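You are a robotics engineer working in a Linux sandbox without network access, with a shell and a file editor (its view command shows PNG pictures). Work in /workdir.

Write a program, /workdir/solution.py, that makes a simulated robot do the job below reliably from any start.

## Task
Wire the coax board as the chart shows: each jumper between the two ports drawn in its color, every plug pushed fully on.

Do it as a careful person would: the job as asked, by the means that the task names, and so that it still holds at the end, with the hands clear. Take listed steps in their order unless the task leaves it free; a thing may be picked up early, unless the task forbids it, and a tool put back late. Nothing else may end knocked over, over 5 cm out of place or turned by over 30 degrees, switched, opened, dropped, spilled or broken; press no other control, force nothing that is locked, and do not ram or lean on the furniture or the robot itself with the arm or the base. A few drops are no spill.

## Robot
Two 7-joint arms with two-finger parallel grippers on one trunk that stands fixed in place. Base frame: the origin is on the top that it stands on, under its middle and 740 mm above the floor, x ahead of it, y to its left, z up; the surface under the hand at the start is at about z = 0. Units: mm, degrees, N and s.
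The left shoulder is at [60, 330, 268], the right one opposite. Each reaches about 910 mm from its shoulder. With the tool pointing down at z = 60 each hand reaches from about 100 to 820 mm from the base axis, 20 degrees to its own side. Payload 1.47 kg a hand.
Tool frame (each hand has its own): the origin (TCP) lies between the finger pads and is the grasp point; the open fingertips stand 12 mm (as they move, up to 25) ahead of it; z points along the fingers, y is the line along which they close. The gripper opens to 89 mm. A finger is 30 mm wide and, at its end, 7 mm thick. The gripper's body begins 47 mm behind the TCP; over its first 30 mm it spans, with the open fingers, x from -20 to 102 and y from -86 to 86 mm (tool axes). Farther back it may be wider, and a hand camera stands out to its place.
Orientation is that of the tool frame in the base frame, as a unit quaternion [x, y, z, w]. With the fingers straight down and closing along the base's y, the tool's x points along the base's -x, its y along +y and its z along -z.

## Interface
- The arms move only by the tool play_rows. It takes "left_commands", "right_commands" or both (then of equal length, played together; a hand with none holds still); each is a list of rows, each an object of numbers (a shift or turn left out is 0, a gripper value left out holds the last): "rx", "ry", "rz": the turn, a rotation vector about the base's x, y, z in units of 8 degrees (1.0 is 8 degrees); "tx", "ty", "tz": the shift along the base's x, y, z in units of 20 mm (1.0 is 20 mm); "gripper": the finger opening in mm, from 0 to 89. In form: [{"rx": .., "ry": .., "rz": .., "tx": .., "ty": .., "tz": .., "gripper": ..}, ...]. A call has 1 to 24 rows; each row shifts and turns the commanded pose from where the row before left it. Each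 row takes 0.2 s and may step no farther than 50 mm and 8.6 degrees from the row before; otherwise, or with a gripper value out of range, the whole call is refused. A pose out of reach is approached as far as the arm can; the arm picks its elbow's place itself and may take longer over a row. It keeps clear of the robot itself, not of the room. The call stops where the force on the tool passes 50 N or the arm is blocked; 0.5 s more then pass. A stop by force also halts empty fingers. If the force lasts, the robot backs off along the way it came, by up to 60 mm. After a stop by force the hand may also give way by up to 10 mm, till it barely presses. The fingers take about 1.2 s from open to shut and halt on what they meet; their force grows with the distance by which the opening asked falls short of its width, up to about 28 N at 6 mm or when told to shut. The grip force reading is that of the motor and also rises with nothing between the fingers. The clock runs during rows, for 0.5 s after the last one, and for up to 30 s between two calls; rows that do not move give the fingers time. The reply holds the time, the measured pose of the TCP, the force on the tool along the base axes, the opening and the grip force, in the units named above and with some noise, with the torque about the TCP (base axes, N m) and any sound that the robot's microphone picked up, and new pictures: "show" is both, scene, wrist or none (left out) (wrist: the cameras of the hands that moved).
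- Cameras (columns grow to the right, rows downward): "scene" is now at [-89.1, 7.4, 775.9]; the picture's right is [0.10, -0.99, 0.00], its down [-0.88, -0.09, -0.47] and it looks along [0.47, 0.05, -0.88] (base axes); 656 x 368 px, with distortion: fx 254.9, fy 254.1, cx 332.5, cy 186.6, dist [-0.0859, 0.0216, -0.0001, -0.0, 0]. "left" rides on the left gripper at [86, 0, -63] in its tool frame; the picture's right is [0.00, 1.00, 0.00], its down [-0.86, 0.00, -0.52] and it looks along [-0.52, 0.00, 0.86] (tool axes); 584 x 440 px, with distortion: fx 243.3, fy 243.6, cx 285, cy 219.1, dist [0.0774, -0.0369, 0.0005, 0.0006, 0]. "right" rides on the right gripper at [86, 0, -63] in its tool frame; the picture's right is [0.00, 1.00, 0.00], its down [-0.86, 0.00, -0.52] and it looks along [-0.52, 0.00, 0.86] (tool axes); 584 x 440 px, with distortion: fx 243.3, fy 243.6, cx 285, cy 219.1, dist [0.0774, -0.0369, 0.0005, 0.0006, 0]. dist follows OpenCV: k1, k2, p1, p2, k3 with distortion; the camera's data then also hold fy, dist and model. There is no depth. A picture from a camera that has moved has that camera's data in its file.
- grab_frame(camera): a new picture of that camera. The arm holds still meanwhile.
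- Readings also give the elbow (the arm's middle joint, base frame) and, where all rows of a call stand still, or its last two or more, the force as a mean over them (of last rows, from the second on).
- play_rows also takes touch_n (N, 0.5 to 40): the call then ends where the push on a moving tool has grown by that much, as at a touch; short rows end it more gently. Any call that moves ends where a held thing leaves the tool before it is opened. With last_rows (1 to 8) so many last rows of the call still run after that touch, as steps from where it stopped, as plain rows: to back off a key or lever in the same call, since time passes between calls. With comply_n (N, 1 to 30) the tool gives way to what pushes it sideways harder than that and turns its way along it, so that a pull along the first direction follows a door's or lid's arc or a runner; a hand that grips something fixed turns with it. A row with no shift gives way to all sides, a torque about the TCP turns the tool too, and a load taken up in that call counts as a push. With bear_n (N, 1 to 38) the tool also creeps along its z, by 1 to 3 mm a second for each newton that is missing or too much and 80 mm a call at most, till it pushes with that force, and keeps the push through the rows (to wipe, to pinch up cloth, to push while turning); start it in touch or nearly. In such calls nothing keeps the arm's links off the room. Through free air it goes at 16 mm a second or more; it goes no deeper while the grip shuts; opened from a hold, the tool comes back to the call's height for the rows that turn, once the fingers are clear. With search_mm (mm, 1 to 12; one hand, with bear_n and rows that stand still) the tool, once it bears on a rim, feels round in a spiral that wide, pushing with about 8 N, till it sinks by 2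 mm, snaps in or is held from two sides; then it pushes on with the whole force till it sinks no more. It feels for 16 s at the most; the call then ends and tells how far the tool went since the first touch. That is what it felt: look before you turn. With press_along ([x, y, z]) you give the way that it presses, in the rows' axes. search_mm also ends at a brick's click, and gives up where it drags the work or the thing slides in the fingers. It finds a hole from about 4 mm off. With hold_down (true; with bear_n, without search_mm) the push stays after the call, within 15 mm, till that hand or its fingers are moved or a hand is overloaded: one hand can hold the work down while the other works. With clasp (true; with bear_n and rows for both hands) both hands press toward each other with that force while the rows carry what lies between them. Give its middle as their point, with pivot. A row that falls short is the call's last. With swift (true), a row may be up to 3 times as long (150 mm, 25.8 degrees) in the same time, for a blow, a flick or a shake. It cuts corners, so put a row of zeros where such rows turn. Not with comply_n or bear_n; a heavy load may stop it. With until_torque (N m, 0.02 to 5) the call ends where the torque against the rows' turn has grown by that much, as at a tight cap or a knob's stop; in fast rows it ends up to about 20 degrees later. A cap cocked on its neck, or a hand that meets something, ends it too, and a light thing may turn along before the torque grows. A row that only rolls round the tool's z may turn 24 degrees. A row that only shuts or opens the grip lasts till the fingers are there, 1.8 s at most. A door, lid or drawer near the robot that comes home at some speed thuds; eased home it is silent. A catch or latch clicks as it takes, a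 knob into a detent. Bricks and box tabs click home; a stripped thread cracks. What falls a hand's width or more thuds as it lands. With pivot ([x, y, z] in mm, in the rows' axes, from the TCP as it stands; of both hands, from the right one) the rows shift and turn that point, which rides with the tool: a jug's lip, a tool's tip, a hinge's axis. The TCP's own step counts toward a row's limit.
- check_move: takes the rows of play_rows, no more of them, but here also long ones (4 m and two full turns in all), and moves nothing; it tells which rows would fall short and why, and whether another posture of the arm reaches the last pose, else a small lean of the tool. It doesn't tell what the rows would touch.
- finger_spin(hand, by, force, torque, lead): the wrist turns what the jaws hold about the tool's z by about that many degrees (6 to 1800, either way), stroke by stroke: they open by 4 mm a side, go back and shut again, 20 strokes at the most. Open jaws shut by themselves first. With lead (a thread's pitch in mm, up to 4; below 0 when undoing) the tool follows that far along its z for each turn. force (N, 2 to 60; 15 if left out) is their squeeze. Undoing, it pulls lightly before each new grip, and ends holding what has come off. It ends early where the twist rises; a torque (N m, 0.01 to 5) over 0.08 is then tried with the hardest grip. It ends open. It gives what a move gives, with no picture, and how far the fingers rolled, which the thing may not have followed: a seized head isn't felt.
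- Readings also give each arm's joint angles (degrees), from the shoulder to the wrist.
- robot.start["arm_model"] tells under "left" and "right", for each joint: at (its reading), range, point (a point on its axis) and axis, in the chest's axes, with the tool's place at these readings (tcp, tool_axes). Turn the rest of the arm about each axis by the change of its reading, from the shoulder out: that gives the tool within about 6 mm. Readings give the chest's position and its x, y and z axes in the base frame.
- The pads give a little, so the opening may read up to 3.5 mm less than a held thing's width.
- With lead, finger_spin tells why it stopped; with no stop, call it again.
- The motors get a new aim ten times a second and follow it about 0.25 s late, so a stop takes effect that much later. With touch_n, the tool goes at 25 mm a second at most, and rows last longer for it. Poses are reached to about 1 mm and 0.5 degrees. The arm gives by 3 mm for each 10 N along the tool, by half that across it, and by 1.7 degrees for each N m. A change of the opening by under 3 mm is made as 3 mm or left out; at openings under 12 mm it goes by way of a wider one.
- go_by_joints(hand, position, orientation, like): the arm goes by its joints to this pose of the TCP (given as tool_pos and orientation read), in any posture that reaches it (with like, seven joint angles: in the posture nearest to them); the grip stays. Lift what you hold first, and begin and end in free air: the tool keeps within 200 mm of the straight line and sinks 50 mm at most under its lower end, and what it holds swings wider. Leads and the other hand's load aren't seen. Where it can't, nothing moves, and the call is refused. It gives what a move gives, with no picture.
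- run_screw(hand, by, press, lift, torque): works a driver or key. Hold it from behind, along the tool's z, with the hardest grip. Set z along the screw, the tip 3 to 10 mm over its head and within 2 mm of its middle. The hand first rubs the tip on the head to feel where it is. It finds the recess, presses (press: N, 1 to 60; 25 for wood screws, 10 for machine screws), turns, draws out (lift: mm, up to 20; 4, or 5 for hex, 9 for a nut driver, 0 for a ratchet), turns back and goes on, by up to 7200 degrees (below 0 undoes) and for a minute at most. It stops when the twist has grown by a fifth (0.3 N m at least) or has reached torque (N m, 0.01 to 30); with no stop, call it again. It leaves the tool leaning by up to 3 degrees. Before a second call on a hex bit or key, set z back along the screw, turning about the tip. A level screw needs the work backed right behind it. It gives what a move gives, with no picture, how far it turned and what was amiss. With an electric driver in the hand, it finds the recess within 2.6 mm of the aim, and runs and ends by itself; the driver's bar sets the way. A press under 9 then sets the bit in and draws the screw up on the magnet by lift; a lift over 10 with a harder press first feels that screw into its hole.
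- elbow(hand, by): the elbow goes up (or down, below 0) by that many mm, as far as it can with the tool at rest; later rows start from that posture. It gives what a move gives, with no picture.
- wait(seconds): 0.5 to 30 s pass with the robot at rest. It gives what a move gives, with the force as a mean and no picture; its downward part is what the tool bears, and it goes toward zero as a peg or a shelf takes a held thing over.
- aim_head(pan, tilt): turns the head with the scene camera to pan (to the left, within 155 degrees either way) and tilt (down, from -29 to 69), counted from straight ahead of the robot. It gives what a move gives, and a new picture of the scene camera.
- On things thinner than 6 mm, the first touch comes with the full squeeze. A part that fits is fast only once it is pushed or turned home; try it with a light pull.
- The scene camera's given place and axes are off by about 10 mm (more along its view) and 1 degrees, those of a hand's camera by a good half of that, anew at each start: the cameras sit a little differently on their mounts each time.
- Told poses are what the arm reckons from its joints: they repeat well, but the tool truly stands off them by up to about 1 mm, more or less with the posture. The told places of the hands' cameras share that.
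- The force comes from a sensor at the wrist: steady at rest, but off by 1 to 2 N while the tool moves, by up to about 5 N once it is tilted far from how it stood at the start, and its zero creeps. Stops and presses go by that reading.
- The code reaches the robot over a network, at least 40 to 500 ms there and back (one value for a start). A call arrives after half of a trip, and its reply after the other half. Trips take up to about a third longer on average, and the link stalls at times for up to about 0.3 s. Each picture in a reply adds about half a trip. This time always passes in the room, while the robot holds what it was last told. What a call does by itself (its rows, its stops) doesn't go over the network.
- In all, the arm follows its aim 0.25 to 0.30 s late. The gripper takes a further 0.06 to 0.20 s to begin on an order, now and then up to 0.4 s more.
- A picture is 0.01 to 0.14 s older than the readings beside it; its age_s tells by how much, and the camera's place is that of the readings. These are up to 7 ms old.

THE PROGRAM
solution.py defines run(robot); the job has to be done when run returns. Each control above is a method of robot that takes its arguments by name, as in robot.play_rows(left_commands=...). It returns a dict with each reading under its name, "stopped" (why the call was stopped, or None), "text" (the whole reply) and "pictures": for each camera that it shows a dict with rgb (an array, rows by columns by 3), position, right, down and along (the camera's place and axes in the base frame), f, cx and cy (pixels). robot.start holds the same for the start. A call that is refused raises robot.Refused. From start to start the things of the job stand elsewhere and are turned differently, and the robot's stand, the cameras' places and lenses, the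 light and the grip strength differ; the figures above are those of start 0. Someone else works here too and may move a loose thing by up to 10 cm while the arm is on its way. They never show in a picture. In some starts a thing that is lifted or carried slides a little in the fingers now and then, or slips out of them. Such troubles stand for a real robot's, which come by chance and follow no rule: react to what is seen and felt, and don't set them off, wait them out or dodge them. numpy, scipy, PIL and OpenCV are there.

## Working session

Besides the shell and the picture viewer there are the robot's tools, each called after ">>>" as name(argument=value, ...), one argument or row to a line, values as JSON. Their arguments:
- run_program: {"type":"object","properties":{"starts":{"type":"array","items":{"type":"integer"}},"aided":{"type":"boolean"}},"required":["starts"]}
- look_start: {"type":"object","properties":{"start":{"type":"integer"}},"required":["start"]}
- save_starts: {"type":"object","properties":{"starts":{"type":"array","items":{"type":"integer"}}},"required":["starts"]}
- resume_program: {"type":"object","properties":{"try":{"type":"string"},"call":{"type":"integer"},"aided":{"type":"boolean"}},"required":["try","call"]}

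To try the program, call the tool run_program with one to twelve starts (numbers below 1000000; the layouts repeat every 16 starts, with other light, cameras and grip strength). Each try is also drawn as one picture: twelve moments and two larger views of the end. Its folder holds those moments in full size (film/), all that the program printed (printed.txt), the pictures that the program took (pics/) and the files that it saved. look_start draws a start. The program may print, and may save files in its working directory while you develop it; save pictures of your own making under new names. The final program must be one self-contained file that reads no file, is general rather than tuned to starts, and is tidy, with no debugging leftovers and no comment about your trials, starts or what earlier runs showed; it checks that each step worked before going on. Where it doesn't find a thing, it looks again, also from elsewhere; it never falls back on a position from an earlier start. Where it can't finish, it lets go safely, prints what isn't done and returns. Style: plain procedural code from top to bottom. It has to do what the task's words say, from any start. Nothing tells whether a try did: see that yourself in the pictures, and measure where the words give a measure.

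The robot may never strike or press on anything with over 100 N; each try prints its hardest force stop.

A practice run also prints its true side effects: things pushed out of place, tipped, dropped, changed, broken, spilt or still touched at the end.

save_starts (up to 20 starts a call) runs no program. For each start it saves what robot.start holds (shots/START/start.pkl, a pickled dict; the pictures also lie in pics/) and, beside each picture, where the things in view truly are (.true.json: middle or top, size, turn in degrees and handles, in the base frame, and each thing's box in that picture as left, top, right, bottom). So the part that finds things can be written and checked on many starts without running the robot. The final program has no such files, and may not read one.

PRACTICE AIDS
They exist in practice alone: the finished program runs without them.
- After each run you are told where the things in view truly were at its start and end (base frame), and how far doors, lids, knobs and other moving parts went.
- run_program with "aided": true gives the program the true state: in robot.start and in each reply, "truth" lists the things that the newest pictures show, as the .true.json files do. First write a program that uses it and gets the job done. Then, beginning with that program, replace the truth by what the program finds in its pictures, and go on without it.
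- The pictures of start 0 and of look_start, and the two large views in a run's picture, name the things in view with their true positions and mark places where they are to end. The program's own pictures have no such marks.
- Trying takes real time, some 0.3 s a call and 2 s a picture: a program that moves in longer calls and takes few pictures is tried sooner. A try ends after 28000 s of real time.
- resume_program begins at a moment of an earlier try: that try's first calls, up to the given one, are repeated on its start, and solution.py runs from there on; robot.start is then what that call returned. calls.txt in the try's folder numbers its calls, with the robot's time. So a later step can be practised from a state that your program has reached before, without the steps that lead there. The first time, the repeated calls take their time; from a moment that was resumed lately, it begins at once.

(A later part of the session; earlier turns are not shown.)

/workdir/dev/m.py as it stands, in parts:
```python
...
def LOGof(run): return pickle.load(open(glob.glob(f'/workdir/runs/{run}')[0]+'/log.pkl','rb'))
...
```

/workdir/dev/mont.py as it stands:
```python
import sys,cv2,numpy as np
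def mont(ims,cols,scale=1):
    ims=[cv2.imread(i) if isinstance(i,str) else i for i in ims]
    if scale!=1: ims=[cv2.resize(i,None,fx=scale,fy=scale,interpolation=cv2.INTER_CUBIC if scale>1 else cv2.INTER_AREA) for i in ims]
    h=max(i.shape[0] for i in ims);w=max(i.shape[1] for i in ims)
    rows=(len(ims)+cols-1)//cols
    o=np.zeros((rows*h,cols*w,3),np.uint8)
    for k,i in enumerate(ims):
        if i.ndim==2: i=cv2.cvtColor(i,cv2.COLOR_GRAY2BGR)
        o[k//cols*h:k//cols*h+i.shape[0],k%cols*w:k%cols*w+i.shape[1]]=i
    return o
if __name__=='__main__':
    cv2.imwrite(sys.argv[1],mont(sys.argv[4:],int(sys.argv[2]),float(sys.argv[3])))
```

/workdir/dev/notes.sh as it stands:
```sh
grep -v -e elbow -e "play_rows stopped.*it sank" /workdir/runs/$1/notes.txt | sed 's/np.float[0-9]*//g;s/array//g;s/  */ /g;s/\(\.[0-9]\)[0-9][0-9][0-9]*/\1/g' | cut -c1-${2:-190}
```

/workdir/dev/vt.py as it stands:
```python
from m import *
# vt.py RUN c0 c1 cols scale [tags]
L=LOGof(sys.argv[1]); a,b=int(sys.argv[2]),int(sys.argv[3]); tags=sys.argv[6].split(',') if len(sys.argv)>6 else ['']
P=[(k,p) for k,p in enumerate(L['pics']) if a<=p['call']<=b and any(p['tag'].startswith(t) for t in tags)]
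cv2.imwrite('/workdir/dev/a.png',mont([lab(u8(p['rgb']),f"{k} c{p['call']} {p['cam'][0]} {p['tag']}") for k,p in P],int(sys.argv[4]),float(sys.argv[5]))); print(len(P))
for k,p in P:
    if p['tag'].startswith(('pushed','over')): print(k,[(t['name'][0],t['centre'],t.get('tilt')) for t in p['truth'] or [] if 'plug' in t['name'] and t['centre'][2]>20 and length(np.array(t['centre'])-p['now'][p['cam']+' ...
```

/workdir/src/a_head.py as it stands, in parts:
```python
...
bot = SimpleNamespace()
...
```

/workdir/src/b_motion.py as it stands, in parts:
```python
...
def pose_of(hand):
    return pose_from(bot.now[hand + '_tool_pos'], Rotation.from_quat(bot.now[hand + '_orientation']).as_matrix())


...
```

>>> run_program(
  starts=[32,33,34,35,36,37,38,39,40,41,42,43],
  aided=true,
)

```text
start 32: the program ran to its end; ended at 775 s after 273 calls; force stops 0; side effects: cx blue lead a is still touched; cx blue lead b is still touched; picture: runs/017_start32/film.png
truly, at the start (base frame, mm): orange coax jumper middle [111.0, -65.0, 3.0]; orange coax plug middle [119.0, 41.0, 7.0], turned 60.0 degrees; orange coax plug middle [165.0, 27.0, 7.0], turned 13.0 degrees; white coax jumper middle [653.0, 476.0, 3.0]; white coax plug middle [585.0, 394.0, 7.0], turned -17.0 degrees; white coax plug middle [628.0, 373.0, 7.0], turned 148.0 degrees; red coax jumper middle [399.0, 529.0, 3.0]; red coax plug middle [343.0, 438.0, 7.0], turned 1.0 degrees; red coax plug middle [389.0, 423.0, 7.0], turned 155.0 degrees; blue coax jumper middle [166.0, -159.0, 3.0]; blue coax plug middle [169.0, -52.0, 7.0], turned 29.0 degrees; blue coax plug middle [215.0, -64.0, 7.0], turned -4.0 degrees; green coax jumper middle [779.0, 264.0, 3.0]; green coax plug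 middle [691.0, 205.0, 7.0], turned -34.0 degrees; green coax plug middle [726.0, 172.0, 7.0], turned 132.0 degrees; wiring chart middle [565.0, -26.0, 133.0], turned -131.0 degrees
truly, at the end (base frame, mm): white coax jumper middle [339.0, 246.0, 67.0]; white coax plug middle [338.0, 194.0, 59.0], turned -89.0 degrees; white coax plug middle [400.0, 255.0, 59.0], turned -161.0 degrees; red coax jumper middle [343.0, 101.0, 72.0]; red coax plug middle [306.0, 162.0, 60.0], turned 151.0 degrees; blue coax jumper middle [192.0, -2.0, 283.0]; blue coax plug middle [181.0, 8.0, 103.0], turned 42.0 degrees; blue coax plug middle [186.0, 55.0, 371.0], turned -20.0 degrees; wiring chart middle [565.0, -26.0, 133.0], turned -131.0 degrees
red there is no clear way
red there is no clear way
red there is no clear way
red there is no clear way
blue there is no clear way
blue there is no clear way
blue there is no clear way
blue there is no clear way
blue there is no clear way
blue there is no clear way

start 33: the program ran to its end; ended at 1626 s after 558 calls; force stops 0; side effects: none; picture: runs/017_start33/film.png
truly, at the start (base frame, mm): orange coax jumper middle [138.0, -124.0, 3.0]; orange coax plug middle [135.0, -18.0, 7.0], turned 65.0 degrees; orange coax plug middle [182.0, -27.0, 7.0], turned 18.0 degrees; white coax jumper middle [370.0, 595.0, 3.0]; white coax plug middle [298.0, 516.0, 7.0], turned -20.0 degrees; white coax plug middle [340.0, 493.0, 7.0], turned 145.0 degrees; red coax jumper middle [185.0, 658.0, 3.0]; red coax plug middle [222.0, 558.0, 7.0], turned 53.0 degrees; red coax plug middle [262.0, 584.0, 7.0], turned -153.0 degrees; blue coax jumper middle [323.0, -101.0, 3.0]; blue coax plug middle [347.0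, 3.0, 7.0], turned 17.0 degrees; blue coax plug middle [390.0, -18.0, 7.0], turned -15.0 degrees; green coax jumper middle [537.0, 581.0, 3.0]; green coax plug middle [469.0, 499.0, 7.0], turned -17.0 degrees; green coax plug middle [512.0, 478.0, 7.0], turned 148.0 degrees; wiring chart middle [587.0, 195.0, 133.0], turned -94.0 degrees
truly, at the end (base frame, mm): orange coax jumper middle [312.0, 449.0, 92.0]; orange coax plug middle [380.0, 390.0, 59.0], turned -145.0 degrees; orange coax plug middle [252.0, 403.0, 59.0], turned 95.0 degrees; white coax jumper middle [197.0, 266.0, 86.0]; white coax plug middle [252.0, 226.0, 59.0], turned -91.0 degrees; white coax plug middle [252.0, 313.0, 59.0], turned 139.0 degrees; red coax jumper middle [329.0, 183.0, 150.0]; red coax plug middle [380.0, 143.0, 59.0], turned 87.0 degrees; red coax plug middle [252.0, 182.0, 59.0], turned -101.0 degrees; blue coax jumper middle [282.0, 239.0, 102.0]; blue coax plug middle [380.0, 284.0, 59.0], turned -97.0 degrees; blue coax plug middle [252.0, 138.0, 59.0], turned 15.0 degrees; green coax jumper middle [537.0, 581.0, 3.0]; green coax plug middle [469.0, 499.0, 7.0], turned -17.0 degrees; green coax plug middle [512.0, 478.0, 7.0], turned 148.0 degrees
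blue the right hand fell short
blue the jumper was not found or could not be taken
blue the jumper was not found or could not be taken
blue the jumper was not found or could not be taken
blue the jumper was not found or could not be taken
blue the jumper was not found or could not be taken

start 34: the program ran to its end; ended at 889 s after 364 calls; force stops 0; side effects: none; picture: runs/017_start34/film.png
truly, at the start (base frame, mm): orange coax jumper middle [225.0, -132.0, 3.0]; orange coax plug middle [202.0, -28.0, 7.0], turned 76.0 degrees; orange coax plug middle [250.0, -29.0, 7.0], turned 30.0 degrees; white coax jumper middle [360.0, 607.0, 3.0]; white coax plug middle [314.0, 511.0, 7.0], turned -3.0 degrees; white coax plug middle [361.0, 501.0, 7.0], turned 162.0 degrees; red coax jumper middle [75.0, 568.0, 3.0]; blue coax jumper middle [335.0, -151.0, 3.0]; blue coax plug middle [341.0, -44.0, 7.0], turned 27.0 degrees; blue coax plug middle [387.0, -58.0, 7.0], turned -6.0 degrees; green coax jumper middle [438.0, 644.0, 3.0]; green coax plug middle [414.0, 540.0, 7.0], turned 10.0 degrees; green coax plug middle [462.0, 540.0, 7.0], turned 175.0 degrees; wiring chart middle [567.0, 141.0, 133.0], turned -103.0 degrees
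truly, at the end (base frame, mm): orange coax jumper middle [316.0, 450.0, 90.0]; orange coax plug middle [380.0, 390.0, 59.0], turned -144.0 degrees; white coax jumper middle [283.0, 279.0, 149.0]; white coax plug middle [252.0, 313.0, 59.0], turned 81.0 degrees; white coax plug middle [252.0, 226.0, 59.0], turned -85.0 degrees; red coax jumper middle [314.0, 205.0, 96.0]; red coax plug middle [252.0, 182.0, 59.0], turned -69.0 degrees; red coax plug middle [380.0, 143.0, 59.0], turned 112.0 degrees; blue coax jumper middle [339.0, 181.0, 101.0]; blue coax plug middle [252.0, 138.0, 59.0], turned -30.0 degrees; blue coax plug middle [380.0, 284.0, 59.0], turned -81.0 degrees; green coax jumper middle [283.0, 172.0, 109.0]; green coax plug middle [252.0, 93.0, 59.0], turned -91.0 degrees; green coax plug middle [380.0, 190.0, 59.0], turned 146.0 degrees

start 35: the program ran to its end; ended at 820 s after 363 calls; force stops 0; side effects: none; picture: runs/017_start35/film.png
truly, at the start (base frame, mm): orange coax jumper middle [228.0, -152.0, 5.0]; orange coax plug middle [190.0, -53.0, 7.0], turned 8.0 degrees; orange coax plug middle [237.0, -46.0, 8.0], turned -5.0 degrees; white coax jumper middle [293.0, 647.0, 5.0]; white coax plug middle [325.0, 545.0, 7.0], turned -149.0 degrees; white coax plug middle [366.0, 569.0, 7.0], turned -148.0 degrees; red coax jumper middle [196.0, 629.0, 3.0]; red coax plug middle [130.0, 546.0, 7.0], turned 139.0 degrees; red coax plug middle [173.0, 525.0, 7.0], turned 150.0 degrees; blue coax jumper middle [273.0, -97.0, 3.0]; blue coax plug middle [292.0, 7.0, 7.0], turned -20.0 degrees; blue coax plug middle [337.0, -10.0, 7.0], turned -20.0 degrees; green coax jumper middle [351.0, 581.0, 3.0]; wiring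 chart middle [592.0, 351.0, 133.0], turned -92.0 degrees
truly, at the end (base frame, mm): orange coax jumper middle [325.0, 355.0, 126.0]; orange coax plug middle [380.0, 390.0, 59.0], turned -80.0 degrees; white coax jumper middle [194.0, 264.0, 90.0]; white coax plug middle [252.0, 226.0, 59.0], turned -102.0 degrees; white coax plug middle [252.0, 313.0, 59.0], turned 125.0 degrees; red coax jumper middle [314.0, 205.0, 86.0]; red coax plug middle [252.0, 182.0, 59.0], turned -85.0 degrees; red coax plug middle [380.0, 143.0, 59.0], turned 117.0 degrees; blue coax jumper middle [283.0, 238.0, 102.0]; blue coax plug middle [380.0, 284.0, 59.0], turned -87.0 degrees; blue coax plug middle [252.0, 138.0, 59.0], turned 19.0 degrees; green coax jumper middle [281.0, 173.0, 111.0]; green coax plug middle [252.0, 94.0, 59.0], turned -72.0 degrees; green coax plug middle [380.0, 190.0, 59.0], turned 132.0 degrees

start 36: the program ran to its end; ended at 891 s after 371 calls; force stops 0; side effects: none; picture: runs/017_start36/film.png
truly, at the start (base frame, mm): orange coax jumper middle [96.0, -56.0, 3.0]; orange coax plug middle [123.0, 47.0, 7.0], turned 49.0 degrees; orange coax plug middle [165.0, 25.0, 7.0], turned 3.0 degrees; white coax jumper middle [330.0, 655.0, 3.0]; white coax plug middle [283.0, 560.0, 7.0], turned -4.0 degrees; white coax plug middle [329.0, 549.0, 7.0], turned 162.0 degrees; red coax jumper middle [98.0, 559.0, 3.0]; red coax plug middle [127.0, 456.0, 7.0], turned 48.0 degrees; red coax plug middle [169.0, 479.0, 7.0], turned -158.0 degrees; blue coax jumper middle [237.0, -132.0, 3.0]; blue coax plug middle [221.0, -27.0, 7.0], turned 39.0 degrees; blue coax plug middle [269.0, -30.0, 7.0], turned 7.0 degrees;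 green coax jumper middle [474.0, 581.0, 3.0]; green coax plug middle [413.0, 493.0, 7.0], turned -12.0 degrees; green coax plug middle [458.0, 476.0, 7.0], turned 153.0 degrees; wiring chart middle [605.0, 340.0, 133.0], turned -93.0 degrees
truly, at the end (base frame, mm): orange coax jumper middle [338.0, 410.0, 114.0]; orange coax plug middle [252.0, 403.0, 59.0], turned 94.0 degrees; orange coax plug middle [381.0, 391.0, 60.0], turned -127.0 degrees; white coax jumper middle [193.0, 264.0, 109.0]; white coax plug middle [252.0, 225.0, 59.0], turned -58.0 degrees; white coax plug middle [252.0, 313.0, 59.0], turned 107.0 degrees; red coax jumper middle [315.0, 205.0, 86.0]; red coax plug middle [252.0, 182.0, 59.0], turned -80.0 degrees; red coax plug middle [380.0, 143.0, 59.0], turned 111.0 degrees; blue coax jumper middle [349.0, 172.0, 103.0]; blue coax plug middle [252.0, 138.0, 59.0], turned 34.0 degrees; blue coax plug middle [380.0, 283.0, 59.0], turned -91.0 degrees; green coax jumper middle [325.0, 143.0, 150.0]; green coax plug middle [380.0, 190.0, 59.0], turned 99.0 degrees; green coax plug middle [252.0, 94.0, 59.0], turned -88.0 degrees

start 37: the program ran to its end; ended at 529 s after 199 calls; force stops 0; side effects: none; picture: runs/017_start37/film.png
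truly, at the start (base frame, mm): orange coax jumper middle [116.0, -35.0, 3.0]; orange coax plug middle [107.0, 71.0, 7.0], turned 68.0 degrees; orange coax plug middle [155.0, 64.0, 7.0], turned 22.0 degrees; white coax jumper middle [345.0, 617.0, 3.0]; white coax plug middle [290.0, 526.0, 7.0], turned -9.0 degrees; white coax plug middle [335.0, 511.0, 7.0], turned 157.0 degrees; red coax jumper middle [77.0, 583.0, 3.0]; red coax plug middle [104.0, 480.0, 7.0], turned 47.0 degrees; red coax plug middle [146.0, 502.0, 7.0], turned -159.0 degrees; blue coax jumper middle [458.0, -78.0, 3.0]; blue coax plug middle [389.0, 3.0, 7.0], turned 42.0 degrees; blue coax plug middle [431.0, 26.0, 7.0], turned 37.0 degrees; green coax jumper middle [543.0, 565.0, 3.0]; green coax plug middle [518.0, 461.0, 7.0], turned 9.0 degrees; green coax plug middle [566.0, 461.0, 7.0], turned 174.0 degrees; wiring chart middle [602.0, 124.0, 133.0], turned -96.0 degrees
truly, at the end (base frame, mm): orange coax jumper middle [336.0, 442.0, 122.0]; orange coax plug middle [380.0, 390.0, 59.0], turned 65.0 degrees; orange coax plug middle [252.0, 403.0, 59.0], turned -53.0 degrees; white coax jumper middle [307.0, 278.0, 125.0]; white coax plug middle [252.0, 313.0, 59.0], turned 112.0 degrees; white coax plug middle [252.0, 225.0, 59.0], turned -131.0 degrees; red coax jumper middle [77.0, 583.0, 3.0]; red coax plug middle [104.0, 480.0, 7.0], turned 47.0 degrees; red coax plug middle [146.0, 502.0, 7.0], turned -159.0 degrees; blue coax plug middle [389.0, 3.0, 7.0], turned 42.0 degrees; green coax jumper middle [543.0, 565.0, 3.0]; green coax plug middle [518.0, 461.0, 7.0], turned 9.0 degrees; green coax plug middle [566.0, 461.0, 7.0], turned 174.0 degrees; wiring chart middle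 [602.0, 124.0, 133.0], turned -96.0 degrees
white the hanging plug could not be taken
white there is no clear way
white there is no clear way
white there is no clear way
red the place is out of reach
red the place is out of reach
red the place is out of reach
red the place is out of reach
red the place is out of reach
red the place is out of reach

start 38: the program ran to its end; ended at 1855 s after 779 calls; force stops 0; side effects: none; picture: runs/017_start38/film.png
truly, at the start (base frame, mm): orange coax jumper middle [93.0, -100.0, 3.0]; orange coax plug middle [102.0, 6.0, 7.0], turned 59.0 degrees; orange coax plug middle [148.0, -9.0, 7.0], turned 12.0 degrees; white coax jumper middle [341.0, 630.0, 4.0]; white coax plug middle [336.0, 522.0, 8.0], turned -91.0 degrees; white coax plug middle [354.0, 532.0, 7.0], turned 130.0 degrees; red coax jumper middle [317.0, 632.0, 6.0]; red coax plug middle [220.0, 588.0, 7.0], turned -48.0 degrees; red coax plug middle [265.0, 532.0, 7.0], turned -39.0 degrees; blue coax jumper middle [279.0, -79.0, 3.0]; blue coax plug middle [206.0, -1.0, 7.0], turned 73.0 degrees; blue coax plug middle [248.0, 23.0, 7.0], turned 41.0 degrees; green coax jumper middle [546.0, 587.0, 3.0]; green coax plug middle [506.0, 488.0, 7.0], turned 0.0 degrees; green coax plug middle [553.0, 481.0, 7.0], turned 166.0 degrees; wiring chart middle [603.0, 228.0, 133.0], turned -93.0 degrees
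truly, at the end (base frame, mm): orange coax jumper middle [316.0, 444.0, 80.0]; orange coax plug middle [380.0, 390.0, 59.0], turned -99.0 degrees; orange coax plug middle [252.0, 403.0, 59.0], turned 24.0 degrees; white coax jumper middle [196.0, 269.0, 89.0]; white coax plug middle [252.0, 226.0, 59.0], turned -109.0 degrees; white coax plug middle [252.0, 313.0, 59.0], turned 134.0 degrees; red coax jumper middle [308.0, 204.0, 87.0]; red coax plug middle [380.0, 143.0, 59.0], turned -48.0 degrees; red coax plug middle [252.0, 181.0, 59.0], turned 67.0 degrees; blue coax jumper middle [339.0, 183.0, 134.0]; blue coax plug middle [252.0, 138.0, 59.0], turned 51.0 degrees; blue coax plug middle [380.0, 284.0, 59.0], turned -90.0 degrees; green coax jumper middle [546.0, 587.0, 3.0]; green coax plug middle [506.0, 488.0, 7.0], turned 0.0 degrees; green coax plug middle [553.0, 481.0, 7.0], turned 166.0 degrees; wiring chart middle [603.0, 228.0, 133.0], turned -93.0 degrees
blue the right hand fell short
blue the jumper was not found or could not be taken
blue the jumper was not found or could not be taken
blue the jumper was not found or could not be taken
blue the jumper was not found or could not be taken
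blue the jumper was not found or could not be taken

start 39: the program ran to its end; ended at 1498 s after 504 calls; force stops 0; side effects: none; picture: runs/017_start39/film.png
truly, at the start (base frame, mm): orange coax jumper middle [139.0, -68.0, 3.0]; orange coax plug middle [105.0, 35.0, 7.0], turned 21.0 degrees; orange coax plug middle [150.0, 34.0, 7.0], turned 172.0 degrees; white coax jumper middle [367.0, 596.0, 3.0]; white coax plug middle [302.0, 511.0, 7.0], turned -15.0 degrees; white coax plug middle [346.0, 492.0, 7.0], turned 150.0 degrees; red coax plug middle [186.0, 484.0, 7.0], turned -179.0 degrees; blue coax jumper middle [236.0, -91.0, 3.0]; blue coax plug middle [220.0, 10.0, 7.0], turned -2.0 degrees; blue coax plug middle [263.0, 16.0, 7.0], turned 11.0 degrees; green coax jumper middle [544.0, 588.0, 3.0]; green coax plug middle [466.0, 516.0, 7.0], turned -24.0 degrees; green coax plug middle [506.0, 489.0, 7.0], turned 141.0 degrees; wiring chart middle [579.0, 195.0, 133.0], turned -85.0 degrees
truly, at the end (base frame, mm): orange coax jumper middle [328.0, 383.0, 144.0]; orange coax plug middle [380.0, 390.0, 59.0], turned -87.0 degrees; white coax jumper middle [192.0, 269.0, 105.0]; white coax plug middle [252.0, 226.0, 59.0], turned -62.0 degrees; white coax plug middle [253.0, 313.0, 59.0], turned 106.0 degrees; red coax jumper middle [149.0, 584.0, 3.0]; red coax plug middle [138.0, 478.0, 7.0], turned 26.0 degrees; red coax plug middle [186.0, 484.0, 7.0], turned -179.0 degrees; blue coax jumper middle [236.0, -91.0, 3.0]; blue coax plug middle [220.0, 10.0, 7.0], turned -2.0 degrees; blue coax plug middle [263.0, 16.0, 7.0], turned 11.0 degrees; green coax jumper middle [544.0, 588.0, 3.0]; green coax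 plug middle [466.0, 516.0, 7.0], turned -24.0 degrees; green coax plug middle [506.0, 489.0, 7.0], turned 141.0 degrees; wiring chart middle [579.0, 195.0, 133.0], turned -85.0 degrees
white the right hand fell short
white the jumper was not found or could not be taken
white the jumper was not found or could not be taken
white the jumper was not found or could not be taken
white the jumper was not found or could not be taken
white the jumper was not found or could not be taken

start 40: the program ran to its end; ended at 878 s after 362 calls; force stops 0; side effects: none; picture: runs/017_start40/film.png
truly, at the start (base frame, mm): orange coax jumper middle [102.0, -98.0, 3.0]; orange coax plug middle [107.0, 8.0, 7.0], turned 61.0 degrees; orange coax plug middle [153.0, -5.0, 7.0], turned 14.0 degrees; white coax jumper middle [292.0, 581.0, 3.0]; white coax plug middle [286.0, 474.0, 7.0], turned 19.0 degrees; white coax plug middle [333.0, 482.0, 7.0], turned -176.0 degrees; blue coax jumper middle [439.0, -71.0, 3.0]; blue coax plug middle [363.0, 3.0, 7.0], turned 76.0 degrees; blue coax plug middle [403.0, 30.0, 7.0], turned 44.0 degrees; green coax jumper middle [380.0, 658.0, 3.0]; green coax plug middle [364.0, 553.0, 7.0], turned 14.0 degrees; green coax plug middle [412.0, 556.0, 7.0], turned 179.0 degrees; wiring chart middle [614.0, 245.0, 133.0], turned -86.0 degrees
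truly, at the end (base frame, mm): orange coax jumper middle [303.0, 444.0, 105.0]; orange coax plug middle [380.0, 390.0, 59.0], turned -138.0 degrees; white coax jumper middle [194.0, 267.0, 93.0]; white coax plug middle [252.0, 226.0, 59.0], turned -68.0 degrees; white coax plug middle [252.0, 313.0, 59.0], turned 121.0 degrees; red coax jumper middle [316.0, 202.0, 82.0]; red coax plug middle [252.0, 182.0, 59.0], turned -95.0 degrees; red coax plug middle [380.0, 143.0, 59.0], turned 118.0 degrees; blue coax jumper middle [279.0, 236.0, 105.0]; blue coax plug middle [380.0, 284.0, 59.0], turned -69.0 degrees; blue coax plug middle [252.0, 138.0, 59.0], turned 107.0 degrees; green coax jumper middle [282.0, 176.0, 107.0]; green coax plug middle [252.0, 94.0, 59.0], turned -74.0 degrees; green coax plug middle [381.0, 191.0, 60.0], turned 120.0 degrees

start 41: the program ran to its end; ended at 1611 s after 542 calls; force stops 1, the hardest at 58 N; side effects: cx orange lead is still touched; picture: runs/017_start41/film.png
truly, at the start (base frame, mm): orange coax jumper middle [178.0, -95.0, 3.0]; orange coax plug middle [221.0, 2.0, 7.0], turned 40.0 degrees; orange coax plug middle [260.0, -27.0, 7.0], turned -7.0 degrees; white coax jumper middle [395.0, 589.0, 4.0]; white coax plug middle [332.0, 504.0, 7.0], turned -22.0 degrees; white coax plug middle [375.0, 484.0, 7.0], turned -23.0 degrees; red coax jumper middle [213.0, 616.0, 3.0]; red coax plug middle [218.0, 509.0, 7.0], turned 163.0 degrees; blue coax jumper middle [304.0, -123.0, 3.0]; blue coax plug middle [334.0, -20.0, 7.0], turned 14.0 degrees; blue coax plug middle [376.0, -44.0, 7.0], turned -19.0 degrees; green coax jumper middle [430.0, 643.0, 3.0]; green coax plug middle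 [417.0, 537.0, 7.0], turned 14.0 degrees; green coax plug middle [465.0, 543.0, 7.0], turned -178.0 degrees; wiring chart middle [650.0, 148.0, 133.0], turned -87.0 degrees
truly, at the end (base frame, mm): orange coax jumper middle [348.0, 345.0, 130.0]; orange coax plug middle [301.0, 402.0, 60.0], turned 76.0 degrees; orange coax plug middle [429.0, 388.0, 62.0], turned -113.0 degrees; white coax jumper middle [242.0, 245.0, 111.0]; white coax plug middle [301.0, 225.0, 60.0], turned -25.0 degrees; white coax plug middle [302.0, 313.0, 59.0], turned 104.0 degrees; red coax jumper middle [213.0, 616.0, 3.0]; red coax plug middle [218.0, 509.0, 7.0], turned 163.0 degrees; blue coax jumper middle [304.0, -123.0, 3.0]; blue coax plug middle [334.0, -20.0, 7.0], turned 14.0 degrees; blue coax plug middle [376.0, -44.0, 7.0], turned -19.0 degrees; green coax jumper middle [366.0, 530.0, 5.0]; green coax plug middle [447.0, 600.0, 8.0], turned 15.0 degrees; green coax plug middle [476.0, 539.0, 8.0], turned 43.0 degrees; wiring chart middle [650.0, 148.0, 133.0], turned -87.0 degrees
white the right hand fell short
white the jumper was not found or could not be taken
white the jumper was not found or could not be taken
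white the jumper was not found or could not be taken
white the jumper was not found or could not be taken
white the jumper was not found or could not be taken

start 42: the program ran to its end; ended at 1120 s after 374 calls; force stops 0; side effects: none; picture: runs/017_start42/film.png
truly, at the start (base frame, mm): orange coax jumper middle [188.0, -10.0, 3.0]; orange coax plug middle [158.0, 92.0, 7.0], turned 80.0 degrees; orange coax plug middle [206.0, 95.0, 7.0], turned 33.0 degrees; white coax jumper middle [351.0, 587.0, 5.0]; white coax plug middle [348.0, 481.0, 7.0], turned 9.0 degrees; white coax plug middle [390.0, 489.0, 7.0], turned 11.0 degrees; red coax jumper middle [295.0, 578.0, 3.0]; red coax plug middle [226.0, 502.0, 7.0], turned 150.0 degrees; red coax plug middle [263.0, 472.0, 7.0], turned 150.0 degrees; blue coax jumper middle [336.0, -117.0, 3.0]; blue coax plug middle [333.0, -10.0, 7.0], turned 31.0 degrees; blue coax plug middle [380.0, -20.0, 7.0], turned -1.0 degrees; green coax jumper middle [502.0, 574.0, 3.0]; green coax plug middle [482.0, 470.0, 7.0], turned 165.0 degrees; green coax plug middle [530.0, 470.0, 7.0], turned 176.0 degrees; wiring chart middle [635.0, 127.0, 133.0], turned -79.0 degrees
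truly, at the end (base frame, mm): orange coax jumper middle [354.0, 442.0, 82.0]; orange coax plug middle [430.0, 390.0, 59.0], turned -81.0 degrees; orange coax plug middle [302.0, 403.0, 59.0], turned 94.0 degrees; white coax jumper middle [351.0, 587.0, 5.0]; white coax plug middle [348.0, 481.0, 7.0], turned 9.0 degrees; white coax plug middle [390.0, 489.0, 7.0], turned 11.0 degrees; red coax jumper middle [295.0, 578.0, 3.0]; red coax plug middle [226.0, 502.0, 7.0], turned 150.0 degrees; blue coax jumper middle [336.0, -117.0, 3.0]; blue coax plug middle [333.0, -10.0, 7.0], turned 31.0 degrees; blue coax plug middle [380.0, -20.0, 7.0], turned -1.0 degrees; green coax jumper middle [502.0, 574.0, 3.0]; green coax plug middle [482.0, 470.0, 7.0], turned 165.0 degrees; green coax plug middle [530.0, 470.0, 7.0], turned 176.0 degrees; wiring chart middle [635.0, 127.0, 133.0], turned -79.0 degrees
orange the right hand fell short
orange the jumper was not found or could not be taken
orange the jumper was not found or could not be taken
orange the jumper was not found or could not be taken
orange the jumper was not found or could not be taken
orange the jumper was not found or could not be taken

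start 43: the program ran to its end; ended at 26 s after 11 calls; force stops 0; side effects: none; picture: runs/017_start43/film.png
truly, at the start (base frame, mm): orange coax jumper middle [177.0, -45.0, 5.0]; orange coax plug middle [100.0, 29.0, 7.0], turned 36.0 degrees; orange coax plug middle [128.0, 46.0, 7.0], turned 38.0 degrees; white coax jumper middle [331.0, 626.0, 3.0]; white coax plug middle [303.0, 523.0, 7.0], turned 7.0 degrees; white coax plug middle [351.0, 521.0, 7.0], turned 173.0 degrees; red coax jumper middle [211.0, 581.0, 3.0]; red coax plug middle [136.0, 505.0, 7.0], turned -12.0 degrees; red coax plug middle [177.0, 480.0, 7.0], turned 142.0 degrees; blue coax jumper middle [234.0, -88.0, 5.0]; blue coax plug middle [269.0, 9.0, 7.0], turned 147.0 degrees; blue coax plug middle [312.0, -9.0, 7.0], turned 146.0 degrees; green coax jumper middle [579.0, 580.0, 3.0]; green coax plug middle [523.0, 488.0, 7.0], turned -9.0 degrees; green coax plug middle [569.0, 474.0, 7.0], turned 157.0 degrees; wiring chart middle [556.0, 152.0, 133.0], turned -100.0 degrees
truly, at the end (base frame, mm): orange coax jumper middle [177.0, -45.0, 5.0]; orange coax plug middle [100.0, 29.0, 7.0], turned 36.0 degrees; orange coax plug middle [128.0, 46.0, 7.0], turned 38.0 degrees; white coax jumper middle [331.0, 626.0, 3.0]; white coax plug middle [303.0, 523.0, 7.0], turned 7.0 degrees; white coax plug middle [351.0, 521.0, 7.0], turned 173.0 degrees; red coax jumper middle [211.0, 581.0, 3.0]; red coax plug middle [136.0, 505.0, 7.0], turned -12.0 degrees; red coax plug middle [177.0, 480.0, 7.0], turned 142.0 degrees; blue coax jumper middle [234.0, -88.0, 5.0]; blue coax plug middle [269.0, 9.0, 7.0], turned 147.0 degrees; blue coax plug middle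 [312.0, -9.0, 7.0], turned 146.0 degrees; green coax jumper middle [579.0, 580.0, 3.0]; green coax plug middle [523.0, 488.0, 7.0], turned -9.0 degrees; green coax plug middle [569.0, 474.0, 7.0], turned 157.0 degrees; wiring chart middle [556.0, 152.0, 133.0], turned -100.0 degrees
EXC ):
  File "solution.py", line 1389, in run
    try: _run(_Spy(robot))
         ~~~~^^^^^^^^^^^^^
  File "solution.py", line 1344, in run
    wiring = find_chart()
  File "solution.py", line 895, in find_chart
    raise Trouble('the chart cannot be read')
<run_path>.Trouble: the chart cannot be read
```

```bash
cd /workdir/dev; for s in 33 42; do echo == $s; grep -n -B9 -m1 TROUBLE ../runs/017_start$s/notes.txt | sed 's/np.float[0-9]*//g;s/array//g;s/  */ /g;s/\(\.[0-9]\)[0-9][0-9][0-9]*/\1/g' | cut -c1-230; done; cat m.py
```

```text
== 33
85-[281 714s] play_rows stopped: stopped in row 3 (left hand): it sank and bears again, or is held from two sides; the commanded pose is now the measured one heard: snap
86-[281 718s] push left 28 {'search_mm': 5} [379.2 283.45 40.35] [35.08 39.1 0.36] 14.8 snap [0.9, 0.4, -6.8]
87-ch
88-[285 721s] play_rows stopped: stopped in row 3 (right hand): it sank and bears again, or is held from two sides; the commanded pose is now the measured one heard: None
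89-[285 730s] push right 28 {'search_mm': 5} [252.41 136.6 42.72] [-63.61 40.25 1.69] 14.4 None [0.0, -2.0, -3.4]
90-c
91-[287 730s] play_rows stopped: None heard: snap
92-[287 734s] push right 38 {} [251.75 138.94 31.94] [-63.27 41.02 1.47] 14.4 snap time_s: 733.8
93-left_t
94:[293 744s] TROUBLE blue the right hand fell short ['run', 'wire', 'withdraw', 'travel']
== 42
22-[84 227s] play_rows stopped: stopped in row 3 (left hand): it sank and bears again, or is held from two sides; the commanded pose is now the measured one heard: snap
23-[84 231s] push left 28 {'search_mm': 5} [429.84 389.92 38.82] [34.35 38.84 0.15] 14.0 snap [0.7, 0.3, -7.5]
24-ch
25-[88 233s] play_rows stopped: stopped in row 3 (right hand): it sank and bears again, or is held from two sides; the commanded pose is now the measured one heard: None
26-[88 240s] push right 28 {'search_mm': 5} [301.91 403.88 44.95] [-62.87 38.94 2.17] 14.0 None [-0.5, -1.6, -4.1]
27-
28-[90 240s] play_rows stopped: None heard: snap
29-[90 243s] push right 38 {} [300.66 407.18 32.19] [-62.47 40.01 1.96] 13.7 snap time_s: 243.1
30-left_t
31:[96 252s] TROUBLE orange the right hand fell short ['run', 'wire', 'withdraw', 'travel']
import sys,glob,pickle,time; sys.path.insert(0,'/workdir/dev')
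exec(''.join(open(f).read() for f in sorted(glob.glob('/workdir/src/[a-y]_*.py'))))
from cam import pics,load
from mont import mont
np.set_printoptions(precision=2,suppress=True,linewidth=170)
def u8(im): return np.nan_to_num(im).clip(0,255).astype(np.uint8)[:,:,::-1].copy()
def LOGof(run): return pickle.load(open(glob.glob(f'/workdir/runs/{run}')[0]+'/log.pkl','rb'))
def setup(L,p):
    st=L['start']; bot.arms={h:build_arm(st,h) for h in HANDS} if 'arm_model' in st else None; bot.head=st['pictures']['scene']['position'] if 'scene' in st.get('pictures',{}) else (-95,30,775)
    bot.now=p['now']; bot.loose=[]
    for a,b in p['state'].items(): setattr(bot,a,b)
    return view_of(p,bot.fix.get(p['cam'],np.zeros(6)))
def lab(im,s):
    im=np.ascontiguousarray(im); cv2.putText(im,str(s),(3,16),0,0.6,(0,255,255),2); return im
def draw_plug(im,v,plug,sc=1,col=(255,0,255)):
    for u in project(v,outline(v,plug)[0]): cv2.circle(im,tuple(np.round((u+.5)*sc).astype(int).tolist()),1,col,-1)
def crop(v,plug,half=30,sc=4):
    im=cv2.resize(u8(v.rgb),None,fx=sc,fy=sc,interpolation=cv2.INTER_CUBIC); draw_plug(im,v,plug,sc)
    u=project(v,plug.mouth+22*plug.axis)*sc; r=int(half*v.f/length(v.place-plug.mouth)*sc)
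    return cv2.resize(cv2.getRectSubPix(im,(2*r,2*r),tuple(map(float,u))),(300,300),interpolation=cv2.INTER_AREA)
```

```bash
cd /workdir/dev; for s in 32 33 34 35 36 37 38 39 40 41 42; do echo == $s; grep " push " ../runs/017_start$s/notes.txt | sed "s/{'search_mm': \([0-9]\)}/s\1/; s/time_s.*//; s/  */ /g; s/push //; s/\(\.[0-9]\)[0-9]*/\1/g" | grep -A1 None | cut -c1-130; done
```

```text
== 32
== 33
[285 730s] right 28 s5 [252.4 136.6 42.7] [-63.6 40.2 1.6] 14.4 None [0.0, -2.0, -3.4]
[287 734s] right 38 {} [251.7 138.9 31.9] [-63.2 41.0 1.4] 14.4 snap 
== 34
== 35
== 36
== 37
== 38
[480 958s] right 28 s5 [252.0 137.1 44.1] [-48.3 39.8 2.3] 14.4 None [0.3, -1.8, -3.7]
[482 961s] right 38 {} [251. 138.5 31.5] [-48.5 40.1 1.4] 14.4 snap 
== 39
[159 407s] right 28 s5 [252.3 225.7 44.1] [-48.1 40.2 1.9] 14.4 None [0.5, -2.0, -3.7]
[161 410s] right 38 {} [251.2 227.4 33.6 ] [-47.3 40.7 2.0] 14.4 snap 
== 40
== 41
[161 427s] right 28 s5 [302.0 226.6 43.5] [-47.9 36.9 1.1 ] 14.0 None [-0.5, 0.0, -2.9]
[163 430s] right 38 {} [301.5 227.1 33.5] [-47.6 37.1 0.8] 13.7 snap 
== 42
[88 240s] right 28 s5 [301.9 403.8 44.9] [-62.8 38.9 2.1] 14.0 None [-0.5, -1.6, -4.1]
[90 243s] right 38 {} [300.6 407.1 32.1] [-62.4 40.0 1.9] 13.7 snap 
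```

```bash
cd /workdir/dev; python3 vt.py 017_start42 84 100 3 1.0
```

```text
5
23 [('o', [430.0, 390.0, 59.0], 1)]
24 [('o', [303.0, 403.0, 87.0], 1)]
25 [('o', [302.0, 403.0, 64.0], 1)]
26 [('o', [302.0, 403.0, 59.0], 1)]
```

View /workdir/dev/a.png

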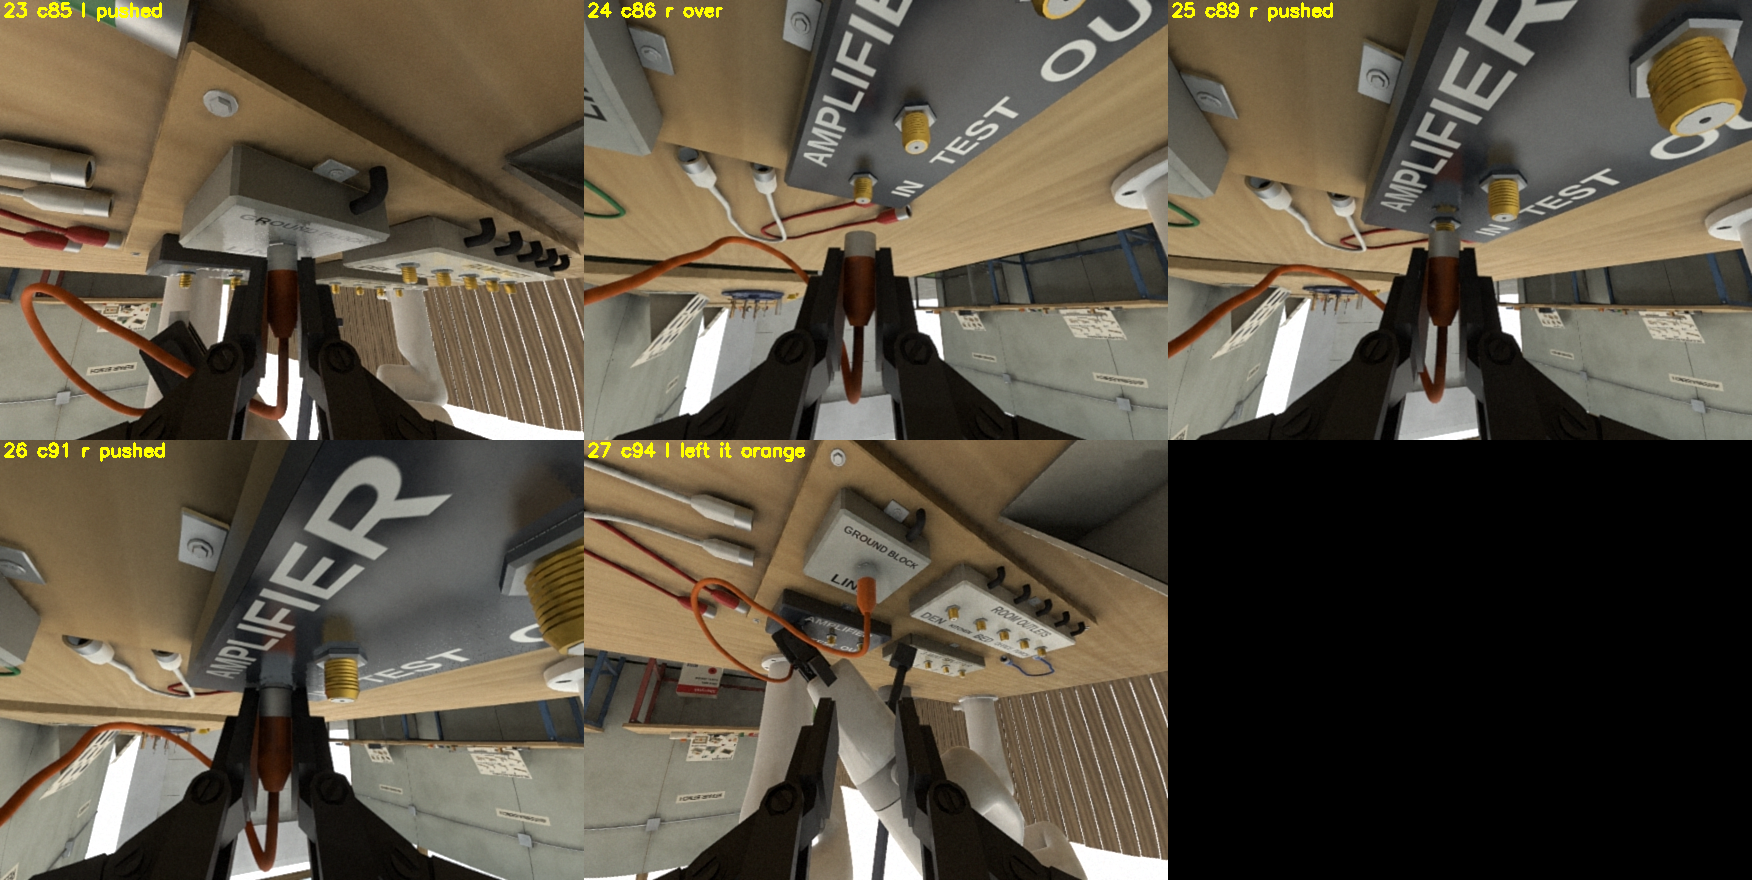

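```bash
cd /workdir/dev; cat > t14.py <<'E'
from m import *
L=LOGof(sys.argv[1])
for c,name,k,r in L['replies']:
    if int(sys.argv[2])<=c<=int(sys.argv[3]) and name!='grab_frame':
        bot.now=r; h=sys.argv[4]
        print(c,name,{a:b for a,b in k.items() if a not in('press_along','like','position','orientation')},np.round(pose_of(h),1),'F',r[h+'_contact_force'],'w',r[h+'_width'],r[h+'_finger_force'],(r['stopped'] or '')[:60],r.get('heard'))
E
python3 t14.py 017_start42 86 97 right
```

```text
87 play_rows {} [304.4 398.4  89.1 -64.9  36.4  -0.1] F [-1.1, 0.2, 0.2] w 14.4 27.6  None
88 play_rows {'bear_n': 28, 'search_mm': 5} [304.3 396.6  79.3 -62.9  38.9   2.2] F [-1.9, 0.4, 0.1] w 14.0 27.2 stopped in row 3 (right hand): it sank and bears again, or i None
90 play_rows {'bear_n': 38} [303.5 399.4  66.4 -62.5  40.    2. ] F [-11.0, -20.9, 38.0] w 13.7 28.4  snap
92 play_rows {} [303.5 399.3  66.4 -62.5  40.    2. ] F [-11.0, -21.0, 37.9] w 13.7 27.9  None
93 play_rows {} [303.5 399.3  66.4 -62.5  40.    2. ] F [-11.0, -21.2, 38.0] w 13.7 27.7  None
95 play_rows {} [303.6 399.2  66.7 -62.4  40.1   2.2] F [-1.9, 0.3, 0.9] w 28.1 0.0  None
96 play_rows {} [322.9 355.4 137.9 -62.6  38.7   2.6] F [-1.6, 0.3, 0.2] w 28.1 0.0  None
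97 play_rows {} [340.1 315.  243.2 -62.6  38.7   2.6] F [-1.9, 0.5, 0.3] w 28.1 0.1  None
```

```bash
cd /workdir/dev; python3 - <<'E'
from m import *
L=LOGof('017_start42')
for c,name,k,r in L['replies']:
    if c in (90,95,96,97): print(c,[l for l in r['text'].split('\n') if not l.startswith(('left_','right_','chest','head','time'))], {a:b for a,b in r.items() if 'command' in a})
E
grep -n "^9[0-7] " ../runs/017_start42/calls.txt | cut -c1-400
```

```text
90 ["right joints allow a turn about the tool's z of: [80.0, -320.0]", 'heard: snap'] {}
95 ["right joints allow a turn about the tool's z of: [80.0, -320.0]"] {}
96 ["right joints allow a turn about the tool's z of: [80.0, -320.0]"] {}
97 ["right joints allow a turn about the tool's z of: [70.0, -320.0]"] {}
90:90 243.1 s play_rows
91:91 243.2 s grab_frame
92:92 244.6 s play_rows
93:93 247.4 s play_rows
94:94 247.6 s grab_frame
95:95 249.1 s play_rows
96:96 252.0 s play_rows
97:97 254.9 s play_rows
```

```bash
cd /workdir/dev; for s in 16 19; do grep -h -B1 " push " ../runs/016_start$s/notes.txt | sed "s/  */ /g; s/\(\.[0-9]\)[0-9]*/\1/g" | grep -A4 -B1 "None \[" | cut -c1-220; done | head -30; echo; grep -h -A3 "fell short" ../runs/017_start41/notes.txt | cut -c1-200|head; grep -h -n "stopped: [^N]" ../runs/017_start*/notes.txt | grep -v "it sank and" | cut -c1-220
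```

```text
[147 355s] play_rows stopped: stopped in row 3 (right hand): it sank and bears again, or is held from two sides; the commanded pose is now the measured one heard: None
[147 364s] push right 3 25 [0.3 0.7 3.3 0.0 0.7 0.2] 13.6 None [0.8, -0.5, -4.2]
--
[150 365s] play_rows stopped: stopped in row 3 (right hand): it sank and bears again, or is held from two sides; the commanded pose is now the measured one heard: snap
[150 371s] push right 3 37 [ 0.8 0.7 -6.8 0.2 0.9 -0.6] 13.6 snap [1.6, -0.9, -14.6]
--
[202 485s] ports {'left': 2, 'right': 8} [312.6 158.3 74.1 -40. 38.0 0. ] [ 364.1 39.5 74.7 -140. 37.9 0. ]
[207 519s] push left 2 25 [ 0.5 -1.1 -4.8 -2.1 -0.6 0.2] 13.6 None [0.7, -1.4, -0.7]
--
[210 521s] play_rows stopped: stopped in row 3 (left hand): it sank and bears again, or is held from two sides; the commanded pose is now the measured one heard: None
[210 540s] push left 2 37 [-0.6 -0.3 -8.2 -2.9 4.4 -0.9] 13.6 None [-0.3, 2.8, -7.0]
--
[213 542s] play_rows stopped: stopped in row 3 (left hand): it sank and bears again, or is held from two sides; the commanded pose is now the measured one heard: None
[213 557s] push left 2 37 [-0.1 -1.0 -8.3 -0.1 2.1 -0.0] 13.6 None [2.8, -3.5, -5.1]
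c
[216 577s] push left 2 37 [-3.1 2.4 -7.0 -1.5 1.8 -1.2] 13.6 None [-4.3, 3.1, -1.4]
[149 405s] play_rows stopped: stopped in row 3 (right hand): it sank and bears again, or is held from two sides; the commanded pose is now the measured one heard: None
[149 414s] push right 3 25 [ 1.0 -0.2 3.2 0.3 1.1 0.4] 14.4 None [0.7, -1.1, -4.1]
--
[152 416s] play_rows stopped: stopped in row 3 (right hand): it sank and bears again, or is held from two sides; the commanded pose is now the measured one heard: snap
[152 420s] push right 3 37 [ 0.6 0.6 -0.8 -0.0 -0.6 -0.5] 14.4 snap [0.9, -0.5, -8.2]

[169 439s] TROUBLE white the right hand fell short ['run', 'wire', 'withdraw', 'travel']
[171 444s] elbow left [-10. -33. -32. 109. -17. 100.  20.] [-1. -0.  1.  0.  0. -0. -0.]
[174 454s] elbow right [  9. -28. -20. 109.  -9.  97.  60.] [-0. -0.  0. -0. -0.  0.  0.]
[179 467s] elbow left [-49. -27. -18. 109.  -8.  97. -91.] [-4.  0.  3. -0.  1.  0. -1.]
--
[524 1550s] pick right the left hand fell short
[528 1570s] elbow left [  47.   36. -144.  108.   21.  101.  -73.] [-4.  0.  3. -0.  1.  0. -1.]
[534 1586s] close white []
[538 1605s] elbow right [-97. -34.  33. 109.  18. 100.  80.] [-0. -0.  0.  0.  0. -0. -0.]
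32:[109 245s] play_rows stopped: stopped in row 5 (left hand): the force on the tool changed by as much as was asked; the commanded pose now lies on the row's line, as far along as the tool got heard: None
35:[120 267s] play_rows stopped: stopped in row 4 (left hand): the force on the tool changed by as much as was asked; the commanded pose now lies on the row's line, as far along as the tool got heard: None
38:[130 285s] play_rows stopped: stopped in row 4 (left hand): the force on the tool changed by as much as was asked; the commanded pose now lies on the row's line, as far along as the tool got heard: None
41:[142 312s] play_rows stopped: stopped in row 4 (left hand): the force on the tool changed by as much as was asked; the commanded pose now lies on the row's line, as far along as the tool got heard: None
44:[153 332s] play_rows stopped: stopped in row 4 (left hand): the force on the tool changed by as much as was asked; the commanded pose now lies on the row's line, as far along as the tool got heard: None
47:[163 347s] play_rows stopped: stopped in row 4 (left hand): the force on the tool changed by as much as was asked; the commanded pose now lies on the row's line, as far along as the tool got heard: None
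50:[175 368s] play_rows stopped: stopped in row 4 (left hand): the force on the tool changed by as much as was asked; the commanded pose now lies on the row's line, as far along as the tool got heard: None
53:[185 382s] play_rows stopped: stopped in row 5 (left hand): the force on the tool changed by as much as was asked; the commanded pose now lies on the row's line, as far along as the tool got heard: None
56:[195 397s] play_rows stopped: stopped in row 4 (left hand): the force on the tool changed by as much as was asked; the commanded pose now lies on the row's line, as far along as the tool got heard: None
60:[208 418s] play_rows stopped: stopped in row 4 (left hand): the force on the tool changed by as much as was asked; the commanded pose now lies on the row's line, as far along as the tool got heard: None
63:[218 433s] play_rows stopped: stopped in row 4 (left hand): the force on the tool changed by as much as was asked; the commanded pose now lies on the row's line, as far along as the tool got heard: None
66:[228 447s] play_rows stopped: stopped in row 4 (left hand): the force on the tool changed by as much as was asked; the commanded pose now lies on the row's line, as far along as the tool got heard: None
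69:[238 462s] play_rows stopped: stopped in row 4 (left hand): the force on the tool changed by as much as was asked; the commanded pose now lies on the row's line, as far along as the tool got heard: None
72:[248 477s] play_rows stopped: stopped in row 5 (left hand): the force on the tool changed by as much as was asked; the commanded pose now lies on the row's line, as far along as the tool got heard: None
75:[258 492s] play_rows stopped: stopped in row 5 (left hand): the force on the tool changed by as much as was asked; the commanded pose now lies on the row's line, as far along as the tool got heard: None
80:[278 535s] play_rows stopped: stopped in row 5 (left hand): the force on the tool changed by as much as was asked; the commanded pose now lies on the row's line, as far along as the tool got heard: None
93:[361 1017s] play_rows stopped: stopped in row 8 (left hand): the force on the tool passed its limit at 58 N (the readings are from after the stop); the commanded pose is now the measured one heard: None
94:[361 1022s] pick left the arm was stopped: stopped in row 8 (left hand): the force on the tool passed its limit at 58 N (the readings are from after the stop); the commanded pose is now the measured one
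```

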